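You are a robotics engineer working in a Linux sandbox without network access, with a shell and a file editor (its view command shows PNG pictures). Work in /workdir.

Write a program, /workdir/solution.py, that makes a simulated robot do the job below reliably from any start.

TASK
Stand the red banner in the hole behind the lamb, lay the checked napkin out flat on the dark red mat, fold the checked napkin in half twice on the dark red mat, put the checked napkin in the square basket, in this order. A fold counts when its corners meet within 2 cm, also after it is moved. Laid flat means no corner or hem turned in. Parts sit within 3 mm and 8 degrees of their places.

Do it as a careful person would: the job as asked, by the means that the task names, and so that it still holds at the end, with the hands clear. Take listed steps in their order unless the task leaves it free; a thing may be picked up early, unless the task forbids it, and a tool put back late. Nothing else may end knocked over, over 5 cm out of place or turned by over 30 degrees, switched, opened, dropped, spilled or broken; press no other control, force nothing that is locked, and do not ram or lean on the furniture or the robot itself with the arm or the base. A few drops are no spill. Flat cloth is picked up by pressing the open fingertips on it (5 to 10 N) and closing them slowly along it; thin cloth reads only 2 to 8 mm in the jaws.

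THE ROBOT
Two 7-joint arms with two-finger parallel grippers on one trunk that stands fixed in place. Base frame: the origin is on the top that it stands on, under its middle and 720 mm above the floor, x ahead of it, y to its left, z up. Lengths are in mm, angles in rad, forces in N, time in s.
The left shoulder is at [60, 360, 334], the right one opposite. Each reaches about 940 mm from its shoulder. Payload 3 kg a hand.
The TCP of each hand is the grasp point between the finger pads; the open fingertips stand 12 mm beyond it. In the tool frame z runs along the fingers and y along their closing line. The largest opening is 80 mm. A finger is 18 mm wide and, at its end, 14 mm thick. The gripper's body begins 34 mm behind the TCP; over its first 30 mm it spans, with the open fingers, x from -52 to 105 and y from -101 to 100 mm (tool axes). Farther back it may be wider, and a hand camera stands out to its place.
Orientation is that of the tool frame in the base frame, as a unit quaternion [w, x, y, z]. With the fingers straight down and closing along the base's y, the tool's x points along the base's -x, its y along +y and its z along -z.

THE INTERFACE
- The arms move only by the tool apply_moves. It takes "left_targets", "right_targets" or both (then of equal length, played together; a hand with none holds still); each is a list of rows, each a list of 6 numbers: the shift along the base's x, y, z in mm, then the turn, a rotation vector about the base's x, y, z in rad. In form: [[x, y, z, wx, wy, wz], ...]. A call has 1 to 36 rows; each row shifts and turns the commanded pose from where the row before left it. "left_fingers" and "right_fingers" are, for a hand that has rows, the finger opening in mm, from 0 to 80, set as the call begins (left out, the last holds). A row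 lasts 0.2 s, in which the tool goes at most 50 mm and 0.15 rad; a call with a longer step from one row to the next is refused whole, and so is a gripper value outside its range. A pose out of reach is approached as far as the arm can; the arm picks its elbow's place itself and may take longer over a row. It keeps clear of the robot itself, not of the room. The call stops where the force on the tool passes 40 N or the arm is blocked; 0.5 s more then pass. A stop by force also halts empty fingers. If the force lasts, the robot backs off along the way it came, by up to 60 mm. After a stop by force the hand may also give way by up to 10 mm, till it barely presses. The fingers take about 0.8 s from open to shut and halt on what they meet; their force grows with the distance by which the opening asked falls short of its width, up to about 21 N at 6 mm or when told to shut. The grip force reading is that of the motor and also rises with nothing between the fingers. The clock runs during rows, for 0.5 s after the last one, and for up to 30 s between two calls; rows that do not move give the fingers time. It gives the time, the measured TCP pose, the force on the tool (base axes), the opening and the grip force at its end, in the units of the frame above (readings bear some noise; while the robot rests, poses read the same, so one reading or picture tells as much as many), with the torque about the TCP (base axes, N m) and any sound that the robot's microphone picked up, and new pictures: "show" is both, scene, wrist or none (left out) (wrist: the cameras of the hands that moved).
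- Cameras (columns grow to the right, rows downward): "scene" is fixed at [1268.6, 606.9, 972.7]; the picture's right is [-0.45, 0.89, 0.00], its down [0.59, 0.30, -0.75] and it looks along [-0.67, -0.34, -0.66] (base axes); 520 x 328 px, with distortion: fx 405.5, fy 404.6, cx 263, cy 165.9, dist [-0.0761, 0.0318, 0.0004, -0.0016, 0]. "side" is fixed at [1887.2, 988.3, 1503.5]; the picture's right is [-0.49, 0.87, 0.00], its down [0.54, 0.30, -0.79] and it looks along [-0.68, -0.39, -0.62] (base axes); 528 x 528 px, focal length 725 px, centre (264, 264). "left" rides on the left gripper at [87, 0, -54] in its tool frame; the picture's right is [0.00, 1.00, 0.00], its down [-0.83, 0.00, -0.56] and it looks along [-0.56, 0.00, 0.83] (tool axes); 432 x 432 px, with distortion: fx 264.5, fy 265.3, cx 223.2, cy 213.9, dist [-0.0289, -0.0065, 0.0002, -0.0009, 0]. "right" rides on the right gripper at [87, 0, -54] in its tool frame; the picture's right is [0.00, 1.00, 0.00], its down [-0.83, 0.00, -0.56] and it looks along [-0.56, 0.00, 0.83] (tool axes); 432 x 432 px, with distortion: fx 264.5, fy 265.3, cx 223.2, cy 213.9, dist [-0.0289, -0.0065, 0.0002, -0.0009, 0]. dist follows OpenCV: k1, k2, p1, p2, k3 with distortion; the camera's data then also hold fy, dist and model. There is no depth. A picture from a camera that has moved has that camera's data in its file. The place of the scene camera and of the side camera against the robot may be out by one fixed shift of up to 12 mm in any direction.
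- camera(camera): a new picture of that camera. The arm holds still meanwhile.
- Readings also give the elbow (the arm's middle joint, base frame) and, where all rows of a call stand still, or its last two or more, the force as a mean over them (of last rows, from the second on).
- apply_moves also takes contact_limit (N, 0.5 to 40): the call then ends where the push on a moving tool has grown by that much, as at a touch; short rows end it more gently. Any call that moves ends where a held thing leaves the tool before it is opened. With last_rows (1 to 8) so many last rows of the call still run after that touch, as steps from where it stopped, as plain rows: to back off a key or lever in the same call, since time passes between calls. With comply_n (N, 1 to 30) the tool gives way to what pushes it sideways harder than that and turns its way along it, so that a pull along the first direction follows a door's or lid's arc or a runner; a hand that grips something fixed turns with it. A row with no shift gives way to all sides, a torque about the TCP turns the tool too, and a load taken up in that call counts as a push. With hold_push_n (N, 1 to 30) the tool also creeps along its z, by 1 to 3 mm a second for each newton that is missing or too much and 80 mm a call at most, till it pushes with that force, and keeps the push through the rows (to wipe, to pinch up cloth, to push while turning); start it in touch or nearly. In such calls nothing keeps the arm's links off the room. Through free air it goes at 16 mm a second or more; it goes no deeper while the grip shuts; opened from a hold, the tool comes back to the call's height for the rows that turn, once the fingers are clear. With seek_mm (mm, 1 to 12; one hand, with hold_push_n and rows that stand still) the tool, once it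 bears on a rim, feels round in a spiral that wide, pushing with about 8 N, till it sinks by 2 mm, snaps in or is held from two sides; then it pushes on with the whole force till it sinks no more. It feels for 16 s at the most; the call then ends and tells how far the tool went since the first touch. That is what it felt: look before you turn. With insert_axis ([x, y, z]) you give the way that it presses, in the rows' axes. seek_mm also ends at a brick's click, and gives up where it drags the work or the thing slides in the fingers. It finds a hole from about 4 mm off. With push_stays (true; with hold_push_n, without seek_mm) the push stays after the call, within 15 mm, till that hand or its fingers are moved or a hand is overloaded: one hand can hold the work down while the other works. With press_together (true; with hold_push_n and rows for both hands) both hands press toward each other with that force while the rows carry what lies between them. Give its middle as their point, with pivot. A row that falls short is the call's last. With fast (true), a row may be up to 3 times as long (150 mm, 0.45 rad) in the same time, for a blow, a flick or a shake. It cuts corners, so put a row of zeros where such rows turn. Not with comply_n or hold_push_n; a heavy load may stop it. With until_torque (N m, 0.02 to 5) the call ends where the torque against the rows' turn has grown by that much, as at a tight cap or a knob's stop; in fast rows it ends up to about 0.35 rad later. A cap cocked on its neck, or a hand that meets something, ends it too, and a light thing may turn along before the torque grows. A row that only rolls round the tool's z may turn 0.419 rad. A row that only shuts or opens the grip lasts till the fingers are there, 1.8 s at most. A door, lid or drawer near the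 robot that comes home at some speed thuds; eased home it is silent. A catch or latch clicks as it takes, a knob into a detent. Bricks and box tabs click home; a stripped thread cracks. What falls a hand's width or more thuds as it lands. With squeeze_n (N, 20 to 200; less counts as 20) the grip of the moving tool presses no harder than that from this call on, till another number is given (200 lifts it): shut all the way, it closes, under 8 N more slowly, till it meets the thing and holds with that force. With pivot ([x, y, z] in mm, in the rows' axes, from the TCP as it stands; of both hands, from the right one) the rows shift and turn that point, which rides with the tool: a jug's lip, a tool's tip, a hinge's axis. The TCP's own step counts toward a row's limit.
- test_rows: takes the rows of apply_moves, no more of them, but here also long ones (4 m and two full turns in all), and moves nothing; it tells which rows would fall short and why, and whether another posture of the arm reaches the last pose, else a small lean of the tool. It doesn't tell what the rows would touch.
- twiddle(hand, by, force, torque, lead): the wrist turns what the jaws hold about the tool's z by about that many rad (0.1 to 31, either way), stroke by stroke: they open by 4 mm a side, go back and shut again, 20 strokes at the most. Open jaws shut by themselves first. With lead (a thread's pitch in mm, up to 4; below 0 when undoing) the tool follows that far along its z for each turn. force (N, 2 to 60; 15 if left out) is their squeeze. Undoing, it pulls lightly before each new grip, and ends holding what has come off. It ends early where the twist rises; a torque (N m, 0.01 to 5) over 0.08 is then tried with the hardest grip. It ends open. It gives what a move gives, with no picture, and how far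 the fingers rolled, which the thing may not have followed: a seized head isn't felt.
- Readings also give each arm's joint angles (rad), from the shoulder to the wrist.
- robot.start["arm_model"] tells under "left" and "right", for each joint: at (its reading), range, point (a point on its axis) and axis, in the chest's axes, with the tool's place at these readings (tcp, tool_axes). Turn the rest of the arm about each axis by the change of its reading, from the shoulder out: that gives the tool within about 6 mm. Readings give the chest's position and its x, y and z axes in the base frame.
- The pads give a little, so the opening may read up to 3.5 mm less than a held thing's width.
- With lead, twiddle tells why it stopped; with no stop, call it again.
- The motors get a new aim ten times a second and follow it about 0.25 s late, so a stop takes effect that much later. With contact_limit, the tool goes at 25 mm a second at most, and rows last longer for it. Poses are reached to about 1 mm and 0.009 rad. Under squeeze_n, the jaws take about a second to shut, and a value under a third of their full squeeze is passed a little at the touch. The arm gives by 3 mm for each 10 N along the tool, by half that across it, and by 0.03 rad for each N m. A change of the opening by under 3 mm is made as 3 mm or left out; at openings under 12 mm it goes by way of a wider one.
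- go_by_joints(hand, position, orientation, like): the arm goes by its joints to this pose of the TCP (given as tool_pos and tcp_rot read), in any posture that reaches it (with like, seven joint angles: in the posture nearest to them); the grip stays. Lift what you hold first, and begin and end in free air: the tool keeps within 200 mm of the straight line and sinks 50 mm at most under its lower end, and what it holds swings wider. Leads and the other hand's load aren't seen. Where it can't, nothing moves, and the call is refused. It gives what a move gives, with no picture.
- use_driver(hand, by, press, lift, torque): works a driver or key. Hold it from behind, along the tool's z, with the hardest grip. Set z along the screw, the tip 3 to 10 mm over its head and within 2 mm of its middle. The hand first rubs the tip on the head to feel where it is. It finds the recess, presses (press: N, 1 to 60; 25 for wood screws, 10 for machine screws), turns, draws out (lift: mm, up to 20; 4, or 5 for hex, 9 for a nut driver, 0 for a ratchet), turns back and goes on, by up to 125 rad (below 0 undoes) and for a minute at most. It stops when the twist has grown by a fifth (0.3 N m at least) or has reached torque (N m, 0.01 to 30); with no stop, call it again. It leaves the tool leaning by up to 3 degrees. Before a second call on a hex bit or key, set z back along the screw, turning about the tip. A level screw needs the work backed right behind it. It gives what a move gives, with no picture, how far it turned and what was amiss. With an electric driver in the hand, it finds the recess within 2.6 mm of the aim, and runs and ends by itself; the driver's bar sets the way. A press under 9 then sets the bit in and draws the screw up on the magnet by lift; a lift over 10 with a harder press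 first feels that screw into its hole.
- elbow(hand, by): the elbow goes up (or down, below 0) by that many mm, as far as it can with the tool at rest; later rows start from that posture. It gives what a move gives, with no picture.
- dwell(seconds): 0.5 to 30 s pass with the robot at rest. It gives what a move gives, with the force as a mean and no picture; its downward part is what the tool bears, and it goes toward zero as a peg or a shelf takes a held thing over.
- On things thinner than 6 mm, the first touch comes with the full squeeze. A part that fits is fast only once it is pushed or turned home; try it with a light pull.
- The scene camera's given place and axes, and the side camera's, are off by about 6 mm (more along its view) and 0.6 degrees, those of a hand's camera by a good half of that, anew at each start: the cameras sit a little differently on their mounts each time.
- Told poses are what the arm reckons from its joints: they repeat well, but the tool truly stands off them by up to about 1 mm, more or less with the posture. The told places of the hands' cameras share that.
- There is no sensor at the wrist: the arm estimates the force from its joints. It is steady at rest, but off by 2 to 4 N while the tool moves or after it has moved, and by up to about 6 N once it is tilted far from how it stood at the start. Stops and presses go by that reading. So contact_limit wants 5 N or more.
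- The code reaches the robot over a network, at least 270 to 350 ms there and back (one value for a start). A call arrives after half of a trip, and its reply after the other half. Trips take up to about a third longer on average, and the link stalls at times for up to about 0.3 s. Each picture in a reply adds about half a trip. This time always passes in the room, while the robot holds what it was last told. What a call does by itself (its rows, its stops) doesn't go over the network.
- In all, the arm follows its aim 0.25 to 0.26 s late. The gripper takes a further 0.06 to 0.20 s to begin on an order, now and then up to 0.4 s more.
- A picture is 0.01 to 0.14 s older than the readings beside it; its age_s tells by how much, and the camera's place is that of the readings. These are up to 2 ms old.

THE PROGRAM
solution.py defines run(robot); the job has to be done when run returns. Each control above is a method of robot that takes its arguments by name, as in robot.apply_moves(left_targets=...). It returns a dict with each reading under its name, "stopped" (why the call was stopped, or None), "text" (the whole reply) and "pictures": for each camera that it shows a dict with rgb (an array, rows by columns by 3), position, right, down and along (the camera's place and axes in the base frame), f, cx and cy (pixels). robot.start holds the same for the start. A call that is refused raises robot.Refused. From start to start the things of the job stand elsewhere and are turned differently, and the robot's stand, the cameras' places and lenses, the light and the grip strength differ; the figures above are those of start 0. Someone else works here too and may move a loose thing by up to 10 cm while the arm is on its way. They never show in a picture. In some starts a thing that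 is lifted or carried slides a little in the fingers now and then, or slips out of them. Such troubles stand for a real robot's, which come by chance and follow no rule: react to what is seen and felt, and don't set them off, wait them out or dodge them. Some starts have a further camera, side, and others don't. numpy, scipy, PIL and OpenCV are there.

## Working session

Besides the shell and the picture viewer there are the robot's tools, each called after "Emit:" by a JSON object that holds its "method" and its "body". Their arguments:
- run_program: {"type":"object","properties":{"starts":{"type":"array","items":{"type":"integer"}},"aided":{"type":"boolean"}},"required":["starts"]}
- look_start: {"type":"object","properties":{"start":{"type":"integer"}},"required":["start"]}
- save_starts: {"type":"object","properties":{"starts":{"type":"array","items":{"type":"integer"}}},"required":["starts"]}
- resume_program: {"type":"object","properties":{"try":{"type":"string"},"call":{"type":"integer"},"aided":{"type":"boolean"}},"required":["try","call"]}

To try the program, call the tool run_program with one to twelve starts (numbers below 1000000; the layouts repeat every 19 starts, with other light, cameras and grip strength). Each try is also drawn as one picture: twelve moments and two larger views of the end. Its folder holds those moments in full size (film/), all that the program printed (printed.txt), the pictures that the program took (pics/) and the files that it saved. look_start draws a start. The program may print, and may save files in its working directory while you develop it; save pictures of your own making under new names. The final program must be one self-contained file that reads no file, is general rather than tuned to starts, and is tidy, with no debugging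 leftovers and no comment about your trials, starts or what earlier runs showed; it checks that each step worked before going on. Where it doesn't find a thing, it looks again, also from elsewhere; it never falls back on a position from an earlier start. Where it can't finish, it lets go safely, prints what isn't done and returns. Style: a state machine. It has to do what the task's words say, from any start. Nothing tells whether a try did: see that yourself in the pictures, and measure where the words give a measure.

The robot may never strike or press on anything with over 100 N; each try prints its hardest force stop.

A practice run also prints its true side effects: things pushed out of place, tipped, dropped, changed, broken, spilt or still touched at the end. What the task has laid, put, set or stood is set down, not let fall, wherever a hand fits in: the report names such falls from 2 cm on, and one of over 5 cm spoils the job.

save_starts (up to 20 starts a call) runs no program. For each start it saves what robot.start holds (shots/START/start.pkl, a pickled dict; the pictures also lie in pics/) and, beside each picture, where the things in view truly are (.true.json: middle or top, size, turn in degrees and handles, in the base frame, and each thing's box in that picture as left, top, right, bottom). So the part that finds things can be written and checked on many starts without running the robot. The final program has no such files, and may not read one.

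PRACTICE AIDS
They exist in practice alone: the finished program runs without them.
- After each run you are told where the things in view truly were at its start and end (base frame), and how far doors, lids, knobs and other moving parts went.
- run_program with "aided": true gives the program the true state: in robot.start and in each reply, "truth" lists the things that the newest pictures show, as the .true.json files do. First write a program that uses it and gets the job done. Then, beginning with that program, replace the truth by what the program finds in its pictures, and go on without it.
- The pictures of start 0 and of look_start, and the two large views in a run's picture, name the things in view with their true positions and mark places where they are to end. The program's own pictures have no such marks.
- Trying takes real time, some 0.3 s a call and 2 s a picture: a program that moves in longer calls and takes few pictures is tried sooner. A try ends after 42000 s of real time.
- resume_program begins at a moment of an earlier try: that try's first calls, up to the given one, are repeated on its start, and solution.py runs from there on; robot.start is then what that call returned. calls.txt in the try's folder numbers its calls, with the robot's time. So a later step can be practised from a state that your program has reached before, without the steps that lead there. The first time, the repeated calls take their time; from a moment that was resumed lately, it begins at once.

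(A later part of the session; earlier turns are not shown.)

```bash
cd /workdir && grep -n "def " src/*.py | head -200
```

```text
src/a_core.py:54:def norm(v):
src/a_core.py:58:def unit(v):
src/a_core.py:62:def at(p, z):
src/a_core.py:67:def heading(angle):
src/a_core.py:71:def bearing(v):
src/a_core.py:75:def nearest_turn(angle, near, period=360.0):
src/a_core.py:79:def angle_between(a, b):
src/a_core.py:83:def resample(path, step):
src/a_core.py:89:def turn_onto(a, b):
src/a_core.py:95:def tool(yaw=0.0, pitch=0.0):
src/a_core.py:101:def easy_yaw(hand, place):
src/a_core.py:106:def reach(hand, place):
src/a_core.py:110:def within_reach(hand, place, least=MIN_REACH + 20, most=np.inf):
src/a_core.py:115:def can_press(hand, place):
src/a_core.py:127:    def __init__(self, robot):
src/a_core.py:133:    def forget_aims(self, hands):
src/a_core.py:136:    def position(self, hand):
src/a_core.py:139:    def rotation(self, hand):
src/a_core.py:143:    def opening(self, hand):
src/a_core.py:146:    def holds(self, hand):
src/a_core.py:149:    def send(self, rows, fingers=None, **options):
src/a_core.py:165:    def follow(self, paths, step=45.0, fingers=None, picture=False, slack=12.0):
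src/a_core.py:196:    def go(self, hand, position=None, rotation=None, **options):
src/a_core.py:199:    def shift(self, shifts, **options):
src/a_core.py:202:    def rise(self, hands, z, **options):
src/a_core.py:209:    def lower_until_touch(self, hands, depth, force=7):
src/a_core.py:217:    def travel(self, hand, position, rotation, **options):
src/a_core.py:225:    def untwist(self, hand):
src/a_core.py:237:    def set_fingers(self, hands, opening):
src/a_core.py:241:    def move_jaws(self, shifts, opening):
src/a_core.py:254:    def __init__(self, arms, length, turn, pitch, splay=0.0):
src/a_core.py:257:    def _follow(self, stages, **options):
src/a_core.py:262:    def lead(self, origin, facing, waypoints, **options):
src/a_core.py:266:    def swing(self, place, z, turn, **options):
src/b_vision.py:8:    def __init__(self, reply, white, mount_error):
src/b_vision.py:26:    def _past_fingers(self, opening):
src/b_vision.py:35:    def pixel(self, points):
src/b_vision.py:46:    def ray(self, pixels):
src/b_vision.py:52:    def on_level(self, pixels, z):
src/b_vision.py:56:    def scale(self, point):
src/b_vision.py:60:    def sample(self, grid):
src/b_vision.py:70:    def __init__(self, view, centre, half, cell=1.0):
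src/b_vision.py:76:    def disc(self, diameter):
src/b_vision.py:80:    def closed(self, mask, diameter):
src/b_vision.py:83:    def opened(self, mask, diameter):
src/b_vision.py:86:    def within(self, polygon):
src/b_vision.py:90:    def outlines(self, mask):
src/b_vision.py:100:    def __init__(self, outline):
src/b_vision.py:107:    def facing(self, about):
src/b_vision.py:111:    def corners(self, margin=0.0):
src/b_vision.py:115:    def nearest(self, point, margin):
src/b_vision.py:119:    def holds(self, points, margin=0.0):
src/b_vision.py:123:def area(outline):
src/b_vision.py:127:def centroid(outline):
src/b_vision.py:132:def channels(rgb):
src/b_vision.py:136:def is_red(rgb):
src/b_vision.py:141:def is_green(rgb):
src/b_vision.py:146:def is_yellow(rgb, dimmest=0.5):
src/b_vision.py:151:def is_wood(rgb, palest):
src/b_vision.py:156:def is_brown(rgb):
src/b_vision.py:161:def is_blue(rgb):
src/b_vision.py:166:def patches(mask, least):
src/b_vision.py:177:def triangulate(sightings):
src/b_vision.py:184:def table_colour(view):
src/b_vision.py:194:def find_mount_error(view):
src/b_vision.py:210:def find_mount_tilt(view, seen, true):
src/b_vision.py:215:def find_mat(view):
src/b_vision.py:224:def find_basket(view):
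src/b_vision.py:235:def find_hole(view):
src/b_vision.py:256:def find_lamb(view):
src/b_vision.py:266:def find_block(view):
src/b_vision.py:277:def yellow_spots(view, near, z, reach):
src/b_vision.py:287:def find_ball(views, near):
src/b_vision.py:296:def find_flag(views, ball):
src/b_vision.py:305:def find_held_ball(view):
src/b_vision.py:315:def find_foot(view):
src/b_vision.py:340:def find_held_pole(view):
src/c_cloth.py:5:def left_of(direction):
src/c_cloth.py:9:def deal(grips):
src/c_cloth.py:14:def within_press(grips):
src/c_cloth.py:21:    def __init__(self, outline, index):
src/c_cloth.py:30:    def hems(self, outline, near, far):
src/c_cloth.py:41:    def __init__(self, view, level, outline, whole):
src/c_cloth.py:48:    def juts(self, span, widest):
src/c_cloth.py:55:    def corners(self):
src/c_cloth.py:58:    def nose(self, course, depth):
src/c_cloth.py:65:    def corner_gap(self, course):
src/c_cloth.py:71:    def tip_height(self, other, course):
src/c_cloth.py:80:    def corner_toward(self, direction):
src/c_cloth.py:83:    def stretch(self, first, second):
src/c_cloth.py:88:    def side(self, facing):
src/c_cloth.py:92:    def sides(self):
src/c_cloth.py:95:    def best_hem(self, facing):
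src/c_cloth.py:101:    def diagonal(self):
src/c_cloth.py:107:    def white_stripe(self, point, along):
src/c_cloth.py:115:    def halving_grips(self):
src/c_cloth.py:122:    def bluntest_corner(self):
src/c_cloth.py:125:    def slack(self, facing):
src/c_cloth.py:129:    def is_flat(self):
src/c_cloth.py:133:    def is_folded(self, times):
src/c_cloth.py:140:    def is_packet(self):
src/c_cloth.py:147:    def __init__(self, napkin, first, second):
src/c_cloth.py:155:    def flaw(self):
src/c_cloth.py:160:    def in_reach(self):
src/c_cloth.py:163:    def middle_grip(self, inset, onward=0.0):
src/c_cloth.py:169:    def corner_grips(self, depth=33.0, inset=12.0):
src/c_cloth.py:177:def find_napkin(view, grounds, z, half=340, cell=1.0, thinnest=5.0):
src/d_job.py:15:    def __init__(self, robot):
src/d_job.py:27:    def run(self):
src/d_job.py:39:    def work_from(self, state):
src/d_job.py:59:    def let_go(self):
src/d_job.py:79:    def view(self):
src/d_job.py:82:    def look_from(self, camera, yaw, pitch):
src/d_job.py:87:    def look_down(self, place, height, yaw=0.0, pitch=CAMERA_TILT):
src/d_job.py:90:    def search(self, what, find, first=None):
src/d_job.py:100:    def rest_right_arm(self):
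src/d_job.py:106:    def survey(self):
src/d_job.py:129:    def outward(self, place):
src/d_job.py:132:    def locate_upright_banner(self, place):
src/d_job.py:144:    def notice_block(self):
src/d_job.py:149:    def seek_hole(self):
src/d_job.py:160:    def seek_banner(self):
src/d_job.py:170:    def take_banner(self):
src/d_job.py:194:    def plant_banner(self):
src/d_job.py:223:    def check_banner(self):
src/d_job.py:233:    def locate_napkin(self):
src/d_job.py:234:        def from_afar(view):
src/d_job.py:251:    def level_camera(self):
src/d_job.py:259:    def work_place(self, aside=-30):
src/d_job.py:264:    def inspect_napkin(self):
src/d_job.py:300:    def press(self, poses, opening, level=MAT_TOP + CLOTH, depth=2.0, brush=0.0):
src/d_job.py:323:    def pinch(self, poses, opening, level=MAT_TOP + CLOTH, depth=2.0):
src/d_job.py:333:    def check_holding(self, hands):
src/d_job.py:338:    def pinch_ridge(self, grips, opening):
src/d_job.py:349:    def ground(self, place):
src/d_job.py:355:    def gather(self, hand, place, inward, pitch, opening):
src/d_job.py:365:    def fetch_napkin(self):
src/d_job.py:381:    def fingers_fit(self, corner):
src/d_job.py:388:    def shake_out_napkin(self):
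src/d_job.py:415:    def open_napkin(self):
src/d_job.py:424:    def spread_napkin(self):
src/d_job.py:440:    def smooth_napkin(self):
src/d_job.py:454:    def flatten(self, corner):
src/d_job.py:467:    def tidy_top_corner(self):
src/d_job.py:472:    def tidy_blunt_corner(self):
src/d_job.py:477:    def lay_doubled(self, ridge, start, facing, drop=150.0):
src/d_job.py:487:    def fold_once(self):
src/d_job.py:495:    def fold_again(self):
src/d_job.py:510:    def look_at_corners(self):
src/d_job.py:520:    def off_wall(self, place):
src/d_job.py:524:    def gather_corners(self, inset):
src/d_job.py:536:    def release_corners(self):
src/d_job.py:540:    def nip_corners(self):
src/d_job.py:546:    def pat_corners(self):
src/d_job.py:554:    def check_corners(self):
src/d_job.py:573:    def locate_basket(self):
src/d_job.py:580:    def basket_is_away(self):
src/d_job.py:583:    def berth(self):
src/d_job.py:588:    def inspect_basket(self):
src/d_job.py:597:    def carry_basket(self, goal, facing):
src/d_job.py:601:        def pose(centre, facing, level):
src/d_job.py:627:    def bring_basket(self):
src/d_job.py:633:    def take_open_edge(self):
src/d_job.py:650:    def lay_in_basket(self):
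src/d_job.py:667:    def return_basket(self):
src/d_job.py:672:    def check_basket(self):
src/d_job.py:685:def run(robot):
```

```bash
cd /workdir && cat src/d_job.py
```

```text
# ---------------------------------------------------------------- the job

class Job:
    """The state machine. Each state is a method that returns the next state, or None at the end."""

    STEPS = ('stand the banner in the hole behind the lamb', 'lay the napkin out flat on the mat',
             'fold the napkin in half', 'fold the napkin in half again', 'put the napkin in the basket')
    CHECKPOINTS = ('survey', 'seek_hole', 'check_banner', 'inspect_napkin', 'check_corners', 'check_basket')
    VISITS = {'survey': 3, 'inspect_napkin': 32, 'spread_napkin': 9, 'check_corners': 24, 'nip_corners': 16,
              'pat_corners': 10, 'inspect_basket': 14, 'bring_basket': 10, 'return_basket': 10, 'check_basket': 14}
    GAP_LIMITS = (16, 17, 18, 20, 20, np.inf)  # for the corners, after so many touch-ups

    def __init__(self, robot):
        self.arms = Arms(robot)
        self.white = np.ones(3)               # the table's colour in this light
        self.mount_error = np.zeros((2, 3))   # the camera's shift and tilt on the hand
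        self.mat = self.basket = self.home = self.napkin = None
        self.hole = self.block = self.ball = self.flag = self.over_block = None
        self.trailing = 0.0                   # the bearing of the napkin's side that was last dragged open
        self.gap = 0.0                        # between the folded napkin's corners
        self.steps_done = self.touch_ups = 0
        self.given_up = False
        self.history = ['start']

    def run(self):
        self.given_up = not self.work_from(self.survey)
        if self.given_up and self.home:
            self.history.clear()
            self.work_from(self.check_basket)
        with suppress(Setback):
            self.arms.travel(LEFT, REST[LEFT], tool())
        undone = list(self.STEPS[self.steps_done:])
        undone += ["make the napkin's corners meet"] * (self.gap > CORNERS_MEET)
        undone += ['put the basket back in its place'] * self.basket_is_away()
        print('\n'.join(f'Not done: {step}.' for step in undone) or 'The job is done.')

    def work_from(self, state):
        """Run the states to their end, or return False. After a setback, go back to the latest checkpoint."""
        checkpoint, setbacks = state, 0
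        while state:
            name = state.__name__
            self.history.append(name)
            if self.history.count(name) > self.VISITS.get(name, 6) or setbacks > 3:
                print(f'Giving up: {name} does not succeed.')
                self.let_go()
                return False
            if name in self.CHECKPOINTS:
                checkpoint = state
            try:
                state, setbacks = state(), 0
            except Setback as setback:
                print(f'{name}: {setback}')
                self.let_go()
                state, setbacks = checkpoint, setbacks + 1
        return True

    def let_go(self):
        """Set down what the hands hold, the banner in its block, and take them clear."""
        arms = self.arms
        holding = list(filter(arms.holds, BOTH))
        if holding and self.over_block:
            with suppress(Setback):
                arms.travel(LEFT, *self.over_block)
        height = min((arms.position(hand)[2] for hand in holding), default=0)
        if height > 30:
            arms.lower_until_touch(holding, height - 24)
        for opening, height in ((30, 90), (80, TRAVEL_Z)):
            with suppress(Setback):
                arms.set_fingers(BOTH, opening)
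            with suppress(Setback):
                arms.rise(BOTH, height)
        for hand in BOTH:
            arms.untwist(hand)

    # ---- looking

    def view(self):
        return View(self.arms.reply, self.white, self.mount_error)

    def look_from(self, camera, yaw, pitch):
        rotation, fingers = tool(yaw, pitch), None if self.arms.holds(LEFT) else 80
        self.arms.travel(LEFT, camera - rotation @ CAMERA_IN_TOOL, rotation, fingers=fingers, picture=True)
        return self.view()

    def look_down(self, place, height, yaw=0.0, pitch=CAMERA_TILT):
        return self.look_from(at(place, height), yaw, pitch)

    def search(self, what, find, first=None):
        """Look over the table from one place after another until find succeeds."""
        middle = -150.0 if self.mat is None else self.mat.centre[1]
        places = [(x, middle + y) for x, y in ((440, 480), (540, 380), (420, 250), (420, 60), (400, 600))]
        for place in ([] if first is None else [within_reach(LEFT, first, 0, 520)]) + places:
            found = find(self.look_down(place, 520))
            if found is not None:
                return found
        raise Setback(f'{what} is not to be seen')

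    def rest_right_arm(self):
        if norm(self.arms.aim[RIGHT][0] - REST[RIGHT]) > 20:
            self.arms.travel(RIGHT, REST[RIGHT], tool())
        for hand in BOTH:
            self.arms.untwist(hand)

    def survey(self):
        """Learn the light, the mat's place and how the camera sits on the hand."""
        self.rest_right_arm()
        self.white = np.ones(3)
        self.white = self.search('the table', table_colour)
        mat = find_mat(self.view()) or self.search('the mat', find_mat)
        place = np.array([mat.centre[0], mat.corners()[:, 1].max() - MAT_SIZE[1] / 2])
        for aside in (80, 20, -40):
            error = find_mount_error(self.look_down(place + (-20, aside), 220))
            if error is not None:
                self.mount_error[0] += error
                break
        else:
            raise Setback('the finger pads do not show against the mat')
        for height in (520, 570):
            self.mat = find_mat(self.look_down(place + (0, 40), height))
            if self.mat and np.abs(self.mat.size - MAT_SIZE).max() < 40:
                return self.seek_hole
            place = self.mat.centre if self.mat else place
        raise Setback('the mat does not show whole')

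    # ---- the banner

    def outward(self, place):
        return bearing(place[:2] - SHOULDER[LEFT])

    def locate_upright_banner(self, place):
        """The ball and the flag's bearing of a banner that stands at about this place, or None."""
        views = []
        for turn in (20, -50, -90, 55):
            yaw = self.outward(place) + turn + 8 * self.history[:-1].count(self.history[-1])
            views.append(self.look_from(at(place[:2] - 90 * heading(yaw), CROSS_HEIGHT + 180), yaw, 15))
            ball = find_ball(views, place)
            flag = None if ball is None else find_flag(views, ball)
            if flag is not None:
                return ball, flag
        return None

    def notice_block(self):
        block = find_block(self.view())
        if block is not None:
            self.block = block

    def seek_hole(self):
        """Find the lamb from above, then the hole behind it from nearer by."""
        lamb = self.search('the lamb', find_lamb)
        self.notice_block()
        yaw = self.outward(lamb)
        for turn, out in ((0, 50), (-40, 90), (30, 20)):
            self.hole = find_hole(self.look_down(lamb + out * heading(yaw), 295, yaw + turn))
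            if self.hole is not None:
                return self.plant_banner if self.arms.holds(LEFT) else self.seek_banner
        raise Setback('the hole behind the lamb is not to be seen')

    def seek_banner(self):
        """Find the banner in its block, and which way its flag points."""
        if self.block is None:
            self.block = self.search("the banner's block", find_block)
        found = self.locate_upright_banner(self.block)
        if found is None:
            raise Setback('the banner does not stand in its block')
        self.ball, self.flag = found
        return self.take_banner

    def take_banner(self):
        """Grip the pole just under its ball, the flag between the fingers, and draw it out."""
        arms = self.arms
        yaw = nearest_turn(self.flag, self.outward(self.ball) - 45, 180)
        axis = unit(at(np.tan(np.radians(BLOCK_LEAN)) * heading(self.flag), 1))
        rotation = turn_onto(UP, axis) @ tool(yaw, POLE_PITCH)
        arms.travel(LEFT, self.ball + 40 * axis, rotation, fingers=44, picture=True)
        view = self.view()
        spots = yellow_spots(view, self.ball, self.ball[2], 6)
        if not spots:
            raise Setback('the banner is no longer where it was')
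        ball = view.on_level(spots[0], self.ball[2])
        arms.follow({LEFT: [(ball - GRIP_BELOW_BALL * axis, None), (None, None)]}, step=15, picture=True)
        view = self.view()
        seen = find_held_ball(view)
        if seen is None or norm(seen - view.pixel(ball)) > 25:
            raise Setback('the banner is not between the fingers')
        arms.set_fingers([LEFT], 0)
        if not 5 < arms.opening(LEFT) < 12:
            raise Setback('the fingers did not close on the pole')
        self.over_block = arms.aim[LEFT][0] + 60 * UP, rotation
        arms.shift({LEFT: 60 * axis}, step=10)
        return self.plant_banner

    def plant_banner(self):
        """Bring the pole's foot over the hole by sight and lower it until it bears."""
        arms = self.arms
        rotation = tool(self.outward(self.hole) - 8 * self.history[:-1].count('plant_banner'), POLE_PITCH)
        hover = at(self.hole, HOLE_TOP + POLE_LENGTH - GRIP_BELOW_BALL + 42)
        arms.follow({LEFT: [(hover + 6 * UP, rotation), (hover, None), (None, None)]}, step=30, picture=True)
        for _ in range(6):
            view = self.view()
            pole, hole = find_held_pole(view), find_hole(view)
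            if pole is None or hole is None:
                return self.seek_hole
            self.hole = hole
            foot, axis = pole
            if angle_between(axis, UP) > 3 or norm((hole - foot)[:2]) > 8:
                turn = turn_onto(axis, UP)
                arms.follow({LEFT: [(hole + 42 * UP + turn @ (view.tool_position - foot), turn @ view.tool_rotation),
                                    (None, None)]}, step=15, picture=True)
                continue
            arms.shift({LEFT: hole + 5 * UP - foot}, step=10)
            sunk = arms.lower_until_touch([LEFT], HOLE_DEPTH + 9) - 5
            if sunk > HOLE_DEPTH - 6:
                arms.shift({LEFT: 2 * UP})
                arms.set_fingers([LEFT], 44)
                self.over_block = None
                arms.shift({LEFT: 60 * UP}, step=15)
                return self.check_banner
            arms.follow({LEFT: [(view.tool_position, None), (None, None)]}, step=10, picture=True)
        raise Setback('the pole does not go into the hole')

    def check_banner(self):
        """See that the banner's ball stands straight over the hole."""
        found = self.locate_upright_banner(self.hole)
        if found is None or angle_between(found[0] - self.hole + HOLE_DEPTH * UP, UP) > 8:
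            raise Setback('the banner does not stand in the hole')
        self.steps_done = 1
        return self.inspect_napkin

    # ---- the napkin

    def locate_napkin(self):
        def from_afar(view):
            return find_napkin(view, [self.mat], MAT_TOP, 440, 2)

        napkin = self.napkin
        for attempt in range(4):
            if napkin is None:
                napkin = self.search('the napkin', from_afar)
            place, size = (napkin.box.centre, norm(napkin.box.size)) if isinstance(napkin, Napkin) else napkin
            height = np.clip(0.9 * size + 60 * attempt, 290, 480)
            over = within_reach(LEFT, place - (25 * attempt, 0), 0, min(660, 1080 - height))
            view = self.look_down(over, height, 0, 18)
            napkin = find_napkin(view, [self.mat, self.basket], MAT_TOP + CLOTH)
            if napkin and napkin.whole and norm(napkin.box.centre - place) < 90:
                self.napkin = napkin
                return napkin
        raise Setback('the napkin does not show whole')

    def level_camera(self):
        """Look at the napkin again with the hand turned half round; it truly lies midway between the two sights."""
        first = self.napkin
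        second = find_napkin(self.look_from(first.view.origin, -180, 18), [self.mat], MAT_TOP + CLOTH)
        if second and second.whole and norm(second.box.centre - first.box.centre) < 20:
            seen, reverse = (at(centroid(napkin.outline), MAT_TOP) for napkin in (first, second))
            self.mount_error[1] = find_mount_tilt(first.view, seen, (seen + reverse) / 2)

    def work_place(self, aside=-30):
        """Where on the mat both arms reach well, about that far to the left."""
        x, y = self.mat.centre
        return np.array([np.clip(465, x - 62, x + 62), np.clip(aside, y - 80, y + 110)])

    def inspect_napkin(self):
        """Tell from the napkin's outline what it needs next."""
        self.rest_right_arm()
        napkin = self.locate_napkin()
        if self.mat.holds(napkin.outline) and not self.mount_error[1].any():
            self.level_camera()
            napkin = self.locate_napkin()
        self.steps_done, reached = 1, self.steps_done
        if not self.mat.holds(napkin.outline, 60):
            fetch = self.history.count('fetch_napkin') < 2 and not self.basket
            return self.fetch_napkin if fetch else self.shake_out_napkin
        last, hem = self.history[-2], napkin.side(self.trailing + 180)
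        if last == 'spread_napkin' and napkin.share > 0.78 and hem.in_reach():
            if hem.bend > 13 or max(napkin.slack(hem.facing)) > 12:
                return self.smooth_napkin
        if napkin.share > 0.92 and napkin.bluntest_corner().blunt < 28:
            if last in ('spread_napkin', 'smooth_napkin'):
                return self.tidy_top_corner
            if last == 'tidy_top_corner' and napkin.bluntest_corner().blunt > 9:
                return self.tidy_blunt_corner
        if self.mat.holds(napkin.outline):
            if napkin.is_flat():
                self.steps_done = 2
                return self.fold_once
            if reached >= 2 and napkin.is_folded(1):
                self.steps_done = 3
                return self.fold_again
            if reached >= 3 and napkin.is_folded(2):
                self.steps_done = 4
                return self.nip_corners
        if napkin.best_hem(self.trailing) and self.history[-6:].count('spread_napkin') < 3:
            return self.spread_napkin
        if napkin.diagonal() and self.history[-2:].count('open_napkin') == 0:
            return self.open_napkin
        return self.shake_out_napkin

    def press(self, poses, opening, level=MAT_TOP + CLOTH, depth=2.0, brush=0.0):
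        """Set the open fingertips on cloth whose top lies at that level; the arm gives by depth.

        brush is a shift along which they skim over the cloth on their way there.
        """
        arms, paths, touch = self.arms, {}, {}
        for hand, (place, rotation) in poses.items():
            if norm(arms.aim[hand][0] - at(place, 50)) > 120:
                arms.travel(hand, at(place, TRAVEL_Z), rotation, fingers=opening)
< truncated lines 309-399 >
...place):
            self.pinch({LEFT: (place, tool(yaw))}, 40, self.ground(place) + CLOTH)
        else:
            self.gather(LEFT, corner.point + 26 * corner.inward, yaw, 0, 80)
        arms.rise([LEFT], 50, step=10)
        self.check_holding([LEFT])
        y = max(-230, self.mat.centre[1] - 170)
        arms.follow({LEFT: [(at(place, 430), None), ((620, max(place[1], y + 280), 430), tool(-60)),
                            ((660, y + 580, 430), None), (None, None)]}, step=25)
        self.check_holding([LEFT])
        path = (660, 540, 380), (620, 300, 110), (570, 150, 45), (520, 0, 45), (523, 8, 24)
        arms.follow({LEFT: [((x, y + ahead, z), None) for x, ahead, z in path]}, step=25)
        arms.set_fingers([LEFT], 50)
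        self.napkin, self.trailing = (np.array([560, y + 170]), 450), 80
        return self.inspect_napkin

    def open_napkin(self):
        """Hang the napkin from two opposite corners and lay it down as a triangle, which shows two hems."""
        ridge = self.pinch_ridge(self.napkin.diagonal(), 44)
        place = self.work_place()
        ridge.turn = -90
        self.lay_doubled(ridge, place - (155, 20), 0, 212)
        self.napkin, self.trailing = (place + (50, -20), 470), 180
        return self.inspect_napkin

    def spread_napkin(self):
        """Hang the napkin from the two corners of one hem and draw it out over the mat."""
        arms, hem = self.arms, self.napkin.best_hem(self.trailing)
        ridge = self.pinch_ridge(hem.corner_grips(), 47)
        turn, facing = (-90, 0) if nearest_turn(hem.facing - ridge.turn, 0) > 0 else (0, -90)
        place = self.work_place(-100)
        ridge.swing(place - 30 * heading(facing), 200, turn, step=25)
        ridge.lead(place, facing, [(-170, 310), (-170, 310)], step=25)
        self.check_holding(BOTH)
        descent = (-170, 270), (-125, 225), (45, 75), (108, 36), (98, 25), (100, 20), (100, 16), (112, 16)
        ridge.lead(place, facing, descent, step=[20, 20, 20, 20, 4, 2, 0.8, 4])
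        arms.move_jaws({h: at(38 * heading(facing), 0) for h in BOTH}, 66)
        arms.rise(BOTH, TRAVEL_Z, step=25)
        self.napkin, self.trailing = (place, 425), facing + 180
        return self.inspect_napkin

    def smooth_napkin(self):
        """Set a fingertip on each corner of the hem that was laid last, and draw the cloth taut."""
        facing = self.trailing + 180
        hem, slack = self.napkin.side(facing), self.napkin.slack(facing)
        outward = heading(self.napkin.box.facing(facing))
        strokes = [self.mat.nearest(corner.point + (length + 10) * outward + apart * hem.along, -10) - corner.point
                   for corner, length, apart in zip((hem.first, hem.second), slack, (-6, 6))]
        grips = deal([(*grip, stroke) for grip, stroke in zip(hem.corner_grips(-12), strokes)])
        across = bearing(grips[RIGHT][0] - grips[LEFT][0])
        self.press({hand: (grips[hand][0], tool(across + turn)) for hand, turn in zip(BOTH, (0, 180))}, 30)
        self.arms.shift({hand: at(grips[hand][2], 0) for hand in BOTH}, step=2)
        self.arms.rise(BOTH, TRAVEL_Z, step=25)
        return self.inspect_napkin

    def flatten(self, corner):
        """Brush a corner outward, pinch a pleat just behind its tip and draw it out again; that bends the tip down."""
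        arms, outward = self.arms, at(-corner.inward, 0)
        hand = min(BOTH, key=lambda hand: abs(reach(hand, corner.ideal) - 600))
        if hand == RIGHT:
            arms.travel(LEFT, REST[LEFT], tool())
        place = corner.ideal + 27 * corner.inward
        yaw = nearest_turn(bearing(outward) + 90, easy_yaw(hand, place), 180)
        self.press({hand: (place, tool(yaw))}, 40, depth=0.7, brush=-45 * corner.inward)
        arms.move_jaws({hand: -18.5 * outward}, 3)
        arms.move_jaws({hand: 22.5 * outward}, 48)
        arms.rise([hand], TRAVEL_Z, step=25)

    def tidy_top_corner(self):
        """The corner that the folds bring to the top has nothing to weigh it down, so it must not curl up."""
        self.flatten(self.napkin.side(90).second)
        return self.inspect_napkin

    def tidy_blunt_corner(self):
        """Open a corner that is turned in."""
        self.flatten(self.napkin.bluntest_corner())
        return self.inspect_napkin

    def lay_doubled(self, ridge, start, facing, drop=150.0):
        """Lift a ridge till both halves hang free, and lay them down together from start on."""
        self.arms.rise(BOTH, drop + 20, step=18)
        ridge.swing(start, drop + 20, nearest_turn(facing + 90, -45, 180), step=20)
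        self.check_holding(BOTH)
        descent = drop * np.array([(0.07, 1.03), (0.47, 0.88), (0.8, 0.67), (1.1, 0.39)])
        ridge.lead(start, facing, [*descent, (drop + 45, 30), (drop + 65, 24), (drop + 75, 22)], step=[14] * 6 + [4])
        self.arms.move_jaws({h: at(10 * heading(facing), 0) for h in BOTH}, 28)
        self.arms.rise(BOTH, TRAVEL_Z, step=25)

    def fold_once(self):
        """Lift the napkin by the middles of two opposite hems and lay it down doubled."""
        ridge = self.pinch_ridge(self.napkin.halving_grips(), 44)
        place = self.work_place()
        self.lay_doubled(ridge, place + (0, 145), -90)
        self.napkin, self.trailing = (place, 410), 90
        return self.inspect_napkin

    def fold_again(self):
        """Lift the strip by the middles of its long sides and lay it down doubled.

        By as much as the strip is too wide, one of its layers is too narrow; the grip has to take that one too.
        """
        hems, crease = self.napkin.side(90), self.napkin.side(-90)
        width = (crease.middle_grip(0)[0] - hems.middle_grip(0)[0]) @ left_of(hems.along)
        grip, _ = hems.middle_grip(np.interp(width - NAPKIN_SIDE / 2, (1, 2), (4, 14)), 1)
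        opposite = grip + 124 * left_of(hems.along) + 3 * hems.along
        ridge = self.pinch_ridge([(grip, hems.along), (opposite, hems.along)], 46)
        start = self.mat.nearest(RUNWAY_START, -45)
        self.lay_doubled(ridge, start, RUNWAY)
        self.napkin, self.trailing = (start + 160 * heading(RUNWAY), 220), RUNWAY + 135
        return self.inspect_napkin

    def look_at_corners(self):
        """The outline of the four stacked corners from close by, and the bearing along which they point."""
        course = self.napkin.box.facing(RUNWAY) + 135
        place = self.napkin.corner_toward(heading(course)).point
        view = self.look_from(at(place, 150), course + 180, 20)
        close = find_napkin(view, [self.mat, self.basket], self.ground(place) + 2 * CLOTH, 120, 0.5)
        if close is None or norm(close.nose(course, 10)[0] - place) > 35:
            raise Setback("the napkin's corners are not where they were")
        return close, course

    def off_wall(self, place):
        """In the basket, the nearest place at which a finger clears the wall."""
        return self.basket.nearest(place, -29) if self.basket and self.basket.holds(place, 10) else place

    def gather_corners(self, inset):
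        """Shut the left hand on the four corners, that far in from their tips, and lift them just off the ground."""
        close, course = self.look_at_corners()
        middle, width = close.nose(course, inset + FINGER_WIDTH / 2)
        half = np.clip(width + 12, 30 + 2 * inset, 78) / 2
        middle += FINGER_WIDTH / 2 * heading(course)
        pads = [self.off_wall(middle + half * heading(course + turn)) for turn in (90, -90)]
        place, across = np.mean(pads, 0), pads[0] - pads[1]
        self.gather(LEFT, place, bearing(across) + 90, 5, norm(across))
        self.arms.shift({LEFT: 4 * UP}, step=2)
        return place

    def release_corners(self):
        self.arms.set_fingers([LEFT], 44)
        self.arms.rise([LEFT], 70, step=15)

    def nip_corners(self):
        """Push the four corners onto one another."""
        self.gather_corners(9)
        self.release_corners()
        return self.check_corners

    def pat_corners(self):
        """Bend the tips that stand up down onto the others with the shut fingers."""
        close, course = self.look_at_corners()
        place = self.off_wall(close.nose(course, 14)[0] + 9 * heading(course))
        self.press({LEFT: (place, tool(course + 180, 5))}, 0, self.ground(place) + 3 * CLOTH, 0)
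        self.arms.rise([LEFT], 70, step=15)
        return self.check_corners

    def check_corners(self):
        """See whether the four corners meet, on the mat or in the basket."""
        self.rest_right_arm()
        if self.basket and self.touch_ups:
            self.locate_basket()
        if self.locate_napkin().is_packet():
            close, course = self.look_at_corners()
            fine = find_napkin(close.view, [self.mat, self.basket], close.level, 120, 0.5, thinnest=1.5)
            apart = (fine or close).corner_gap(course)
            raised = max(close.tip_height(self.napkin, course) - close.level, 0) / TIP_SEEN
            self.gap = norm((apart, raised))
            if self.gap > self.GAP_LIMITS[self.touch_ups]:
                self.touch_ups += 1
                return self.pat_corners if raised > max(apart, 14) else self.nip_corners
        self.touch_ups = 0
        return self.inspect_basket

    # ---- the basket

    def locate_basket(self):
        self.rest_right_arm()
        self.basket = self.search('the basket', find_basket, self.basket and self.basket.centre - (40, 0))
        self.home = self.home or self.basket
        self.notice_block()
        return self.basket

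    def basket_is_away(self):
        return self.home is not None and norm(self.basket.centre - self.home.centre) > 25

    def berth(self):
        """The place for the basket just beyond the napkin's crease, and the bearing that leads into it."""
        facing = self.napkin.box.facing(RUNWAY)
        return self.napkin.box.centre + (NAPKIN_SIDE / 4 + 32 + BASKET_SIDE / 2) * heading(facing), facing

    def inspect_basket(self):
        """See how the basket stands to the folded napkin."""
        basket, napkin = self.locate_basket(), self.locate_napkin()
        if basket.holds(napkin.outline) or not napkin.is_packet():
            return self.check_basket
        goal, facing = self.berth()
        ready = norm(basket.centre - goal) < 25 and abs(basket.facing(facing) - facing) < 12
        return self.lay_in_basket if ready or basket.holds(napkin.box.centre, 70) else self.bring_basket

    def carry_basket(self, goal, facing):
        """Carry the basket by its far wall, just over the table and round the banner's block; facing is that wall's."""
        arms, start, home = self.arms, self.basket.centre, self.home

        def pose(centre, facing, level):
            grip = centre + (BASKET_SIDE - BASKET_WALL) / 2 * heading(facing)
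            return at(grip, level + BASKET_RIM - 9), tool(facing - 90)

        stages = [(start, self.basket.facing(-22))]
        lane = max(self.block[0] + 170, 600)
        ends = np.clip([start[1], goal[1]], self.block[1] - 120, self.block[1] + 160)
        if np.ptp(ends) > 30:
            stages += [(np.array([lane, y]), home.yaw) for y in ends]
        stages += [(goal + 20 * (goal[1] < ends[1] < ends[0] - 30), facing), (goal, facing)]
        levels = [MAT_TOP * self.mat.holds(centre, 20) for centre in (start, goal)]
        arms.travel(LEFT, *pose(*stages[0], levels[0] + 45), fingers=24)
        arms.go(LEFT, *pose(*stages[0], levels[0]), step=6)
        arms.set_fingers([LEFT], 0)
        if not 3 < arms.opening(LEFT) < 12:
            raise Setback("the fingers did not close on the basket's wall")
        try:
            arms.follow({LEFT: [pose(*stage, 36) for stage in stages]}, step=[4] + [18] * (len(stages) - 1))
            arms.lower_until_touch([LEFT], 35.5 - levels[1], force=14)
        finally:
            facing = bearing(arms.rotation(LEFT)[:, 1])
            centre = arms.position(LEFT)[:2] - BASKET_SIDE / 2 * heading(facing)
            self.basket = Box(centre + BASKET_SIDE / np.sqrt(2) * heading(facing + np.arange(45, 360, 90)).T)
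        arms.set_fingers([LEFT], 20)
        arms.rise([LEFT], 80, step=15)

    def bring_basket(self):
        """Both hands cannot reach the basket where it stands, so bring it to the napkin."""
        goal, facing = self.berth()
        self.carry_basket(goal, facing - 90)
        return self.inspect_basket

    def take_open_edge(self):
        """Gather both ends of the edge opposite the crease and lift the napkin by it."""
        arms, facing = self.arms, self.napkin.box.facing(RUNWAY)
        right = self.napkin.corner_toward(heading(facing - 135)).point + 14 * heading(facing + 45)
        left = self.gather_corners(10)
        arms.go(LEFT, at(left, self.ground(left) + 20), tool(facing - 75, -23))
        self.check_holding([LEFT])
        arms.travel(RIGHT, at(right + 40 * heading(facing - 90), 90), tool(facing + 45, -12))
        self.gather(RIGHT, right, facing + 45, -12, 56)
        arms.shift({RIGHT: 4 * UP})
        ridge = Ridge(arms, norm(right - left) - 5, bearing(right - left), -20, splay=25)
        ridge.lead((left + right) / 2, facing, [(0, 26), (0, 34)], step=5)
        self.check_holding(BOTH)
        ridge.lead((left + right) / 2, facing, [(20, 90), (80, 160), (140, 205)], step=12)
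        self.check_holding(BOTH)
        return ridge

    def lay_in_basket(self):
        """Hanging from its open edge the napkin keeps its corners together; lay it in that way, crease first."""
        arms, basket = self.arms, self.basket
        ridge = self.take_open_edge()
        facing = basket.facing(ridge.turn + 90)
        ridge.turn, ridge.length = facing - 90, ridge.length + 5
        floor = self.ground(basket.centre)
        descent = (81, 205), (86, 175), (86, 175), (76, 155), (26, 125), (-26, 85), (-51, 45), (-56, floor + 18)
        ridge.lead(basket.centre, facing, descent, step=[12, 12, 12, 8, 8, 8, 8, 3])
        arms.set_fingers([RIGHT], 24)
        arms.rise([RIGHT], 100)
        arms.shift({RIGHT: at(80 * heading(ridge.turn), 50)})
        arms.go(LEFT, at(arms.aim[LEFT][0], floor + 17), tool(facing - 45, 25))
        self.release_corners()
        self.napkin = (basket.centre, BASKET_SIDE)
        return self.check_corners

    def return_basket(self):
        """Put the basket back where it stood."""
        self.carry_basket(self.home.centre, self.home.yaw)
        return self.check_basket

    def check_basket(self):
        """See that the basket is back in its place with the folded napkin in it."""
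        basket = self.locate_basket()
        if self.basket_is_away():
            return self.return_basket
        self.napkin = (basket.centre, BASKET_SIDE)
        napkin = self.locate_napkin()
        if napkin.is_packet() and basket.holds(napkin.outline, 10):
            self.steps_done = 5
            return None
        return None if self.given_up else self.inspect_napkin


def run(robot):
    Job(robot).run()
```

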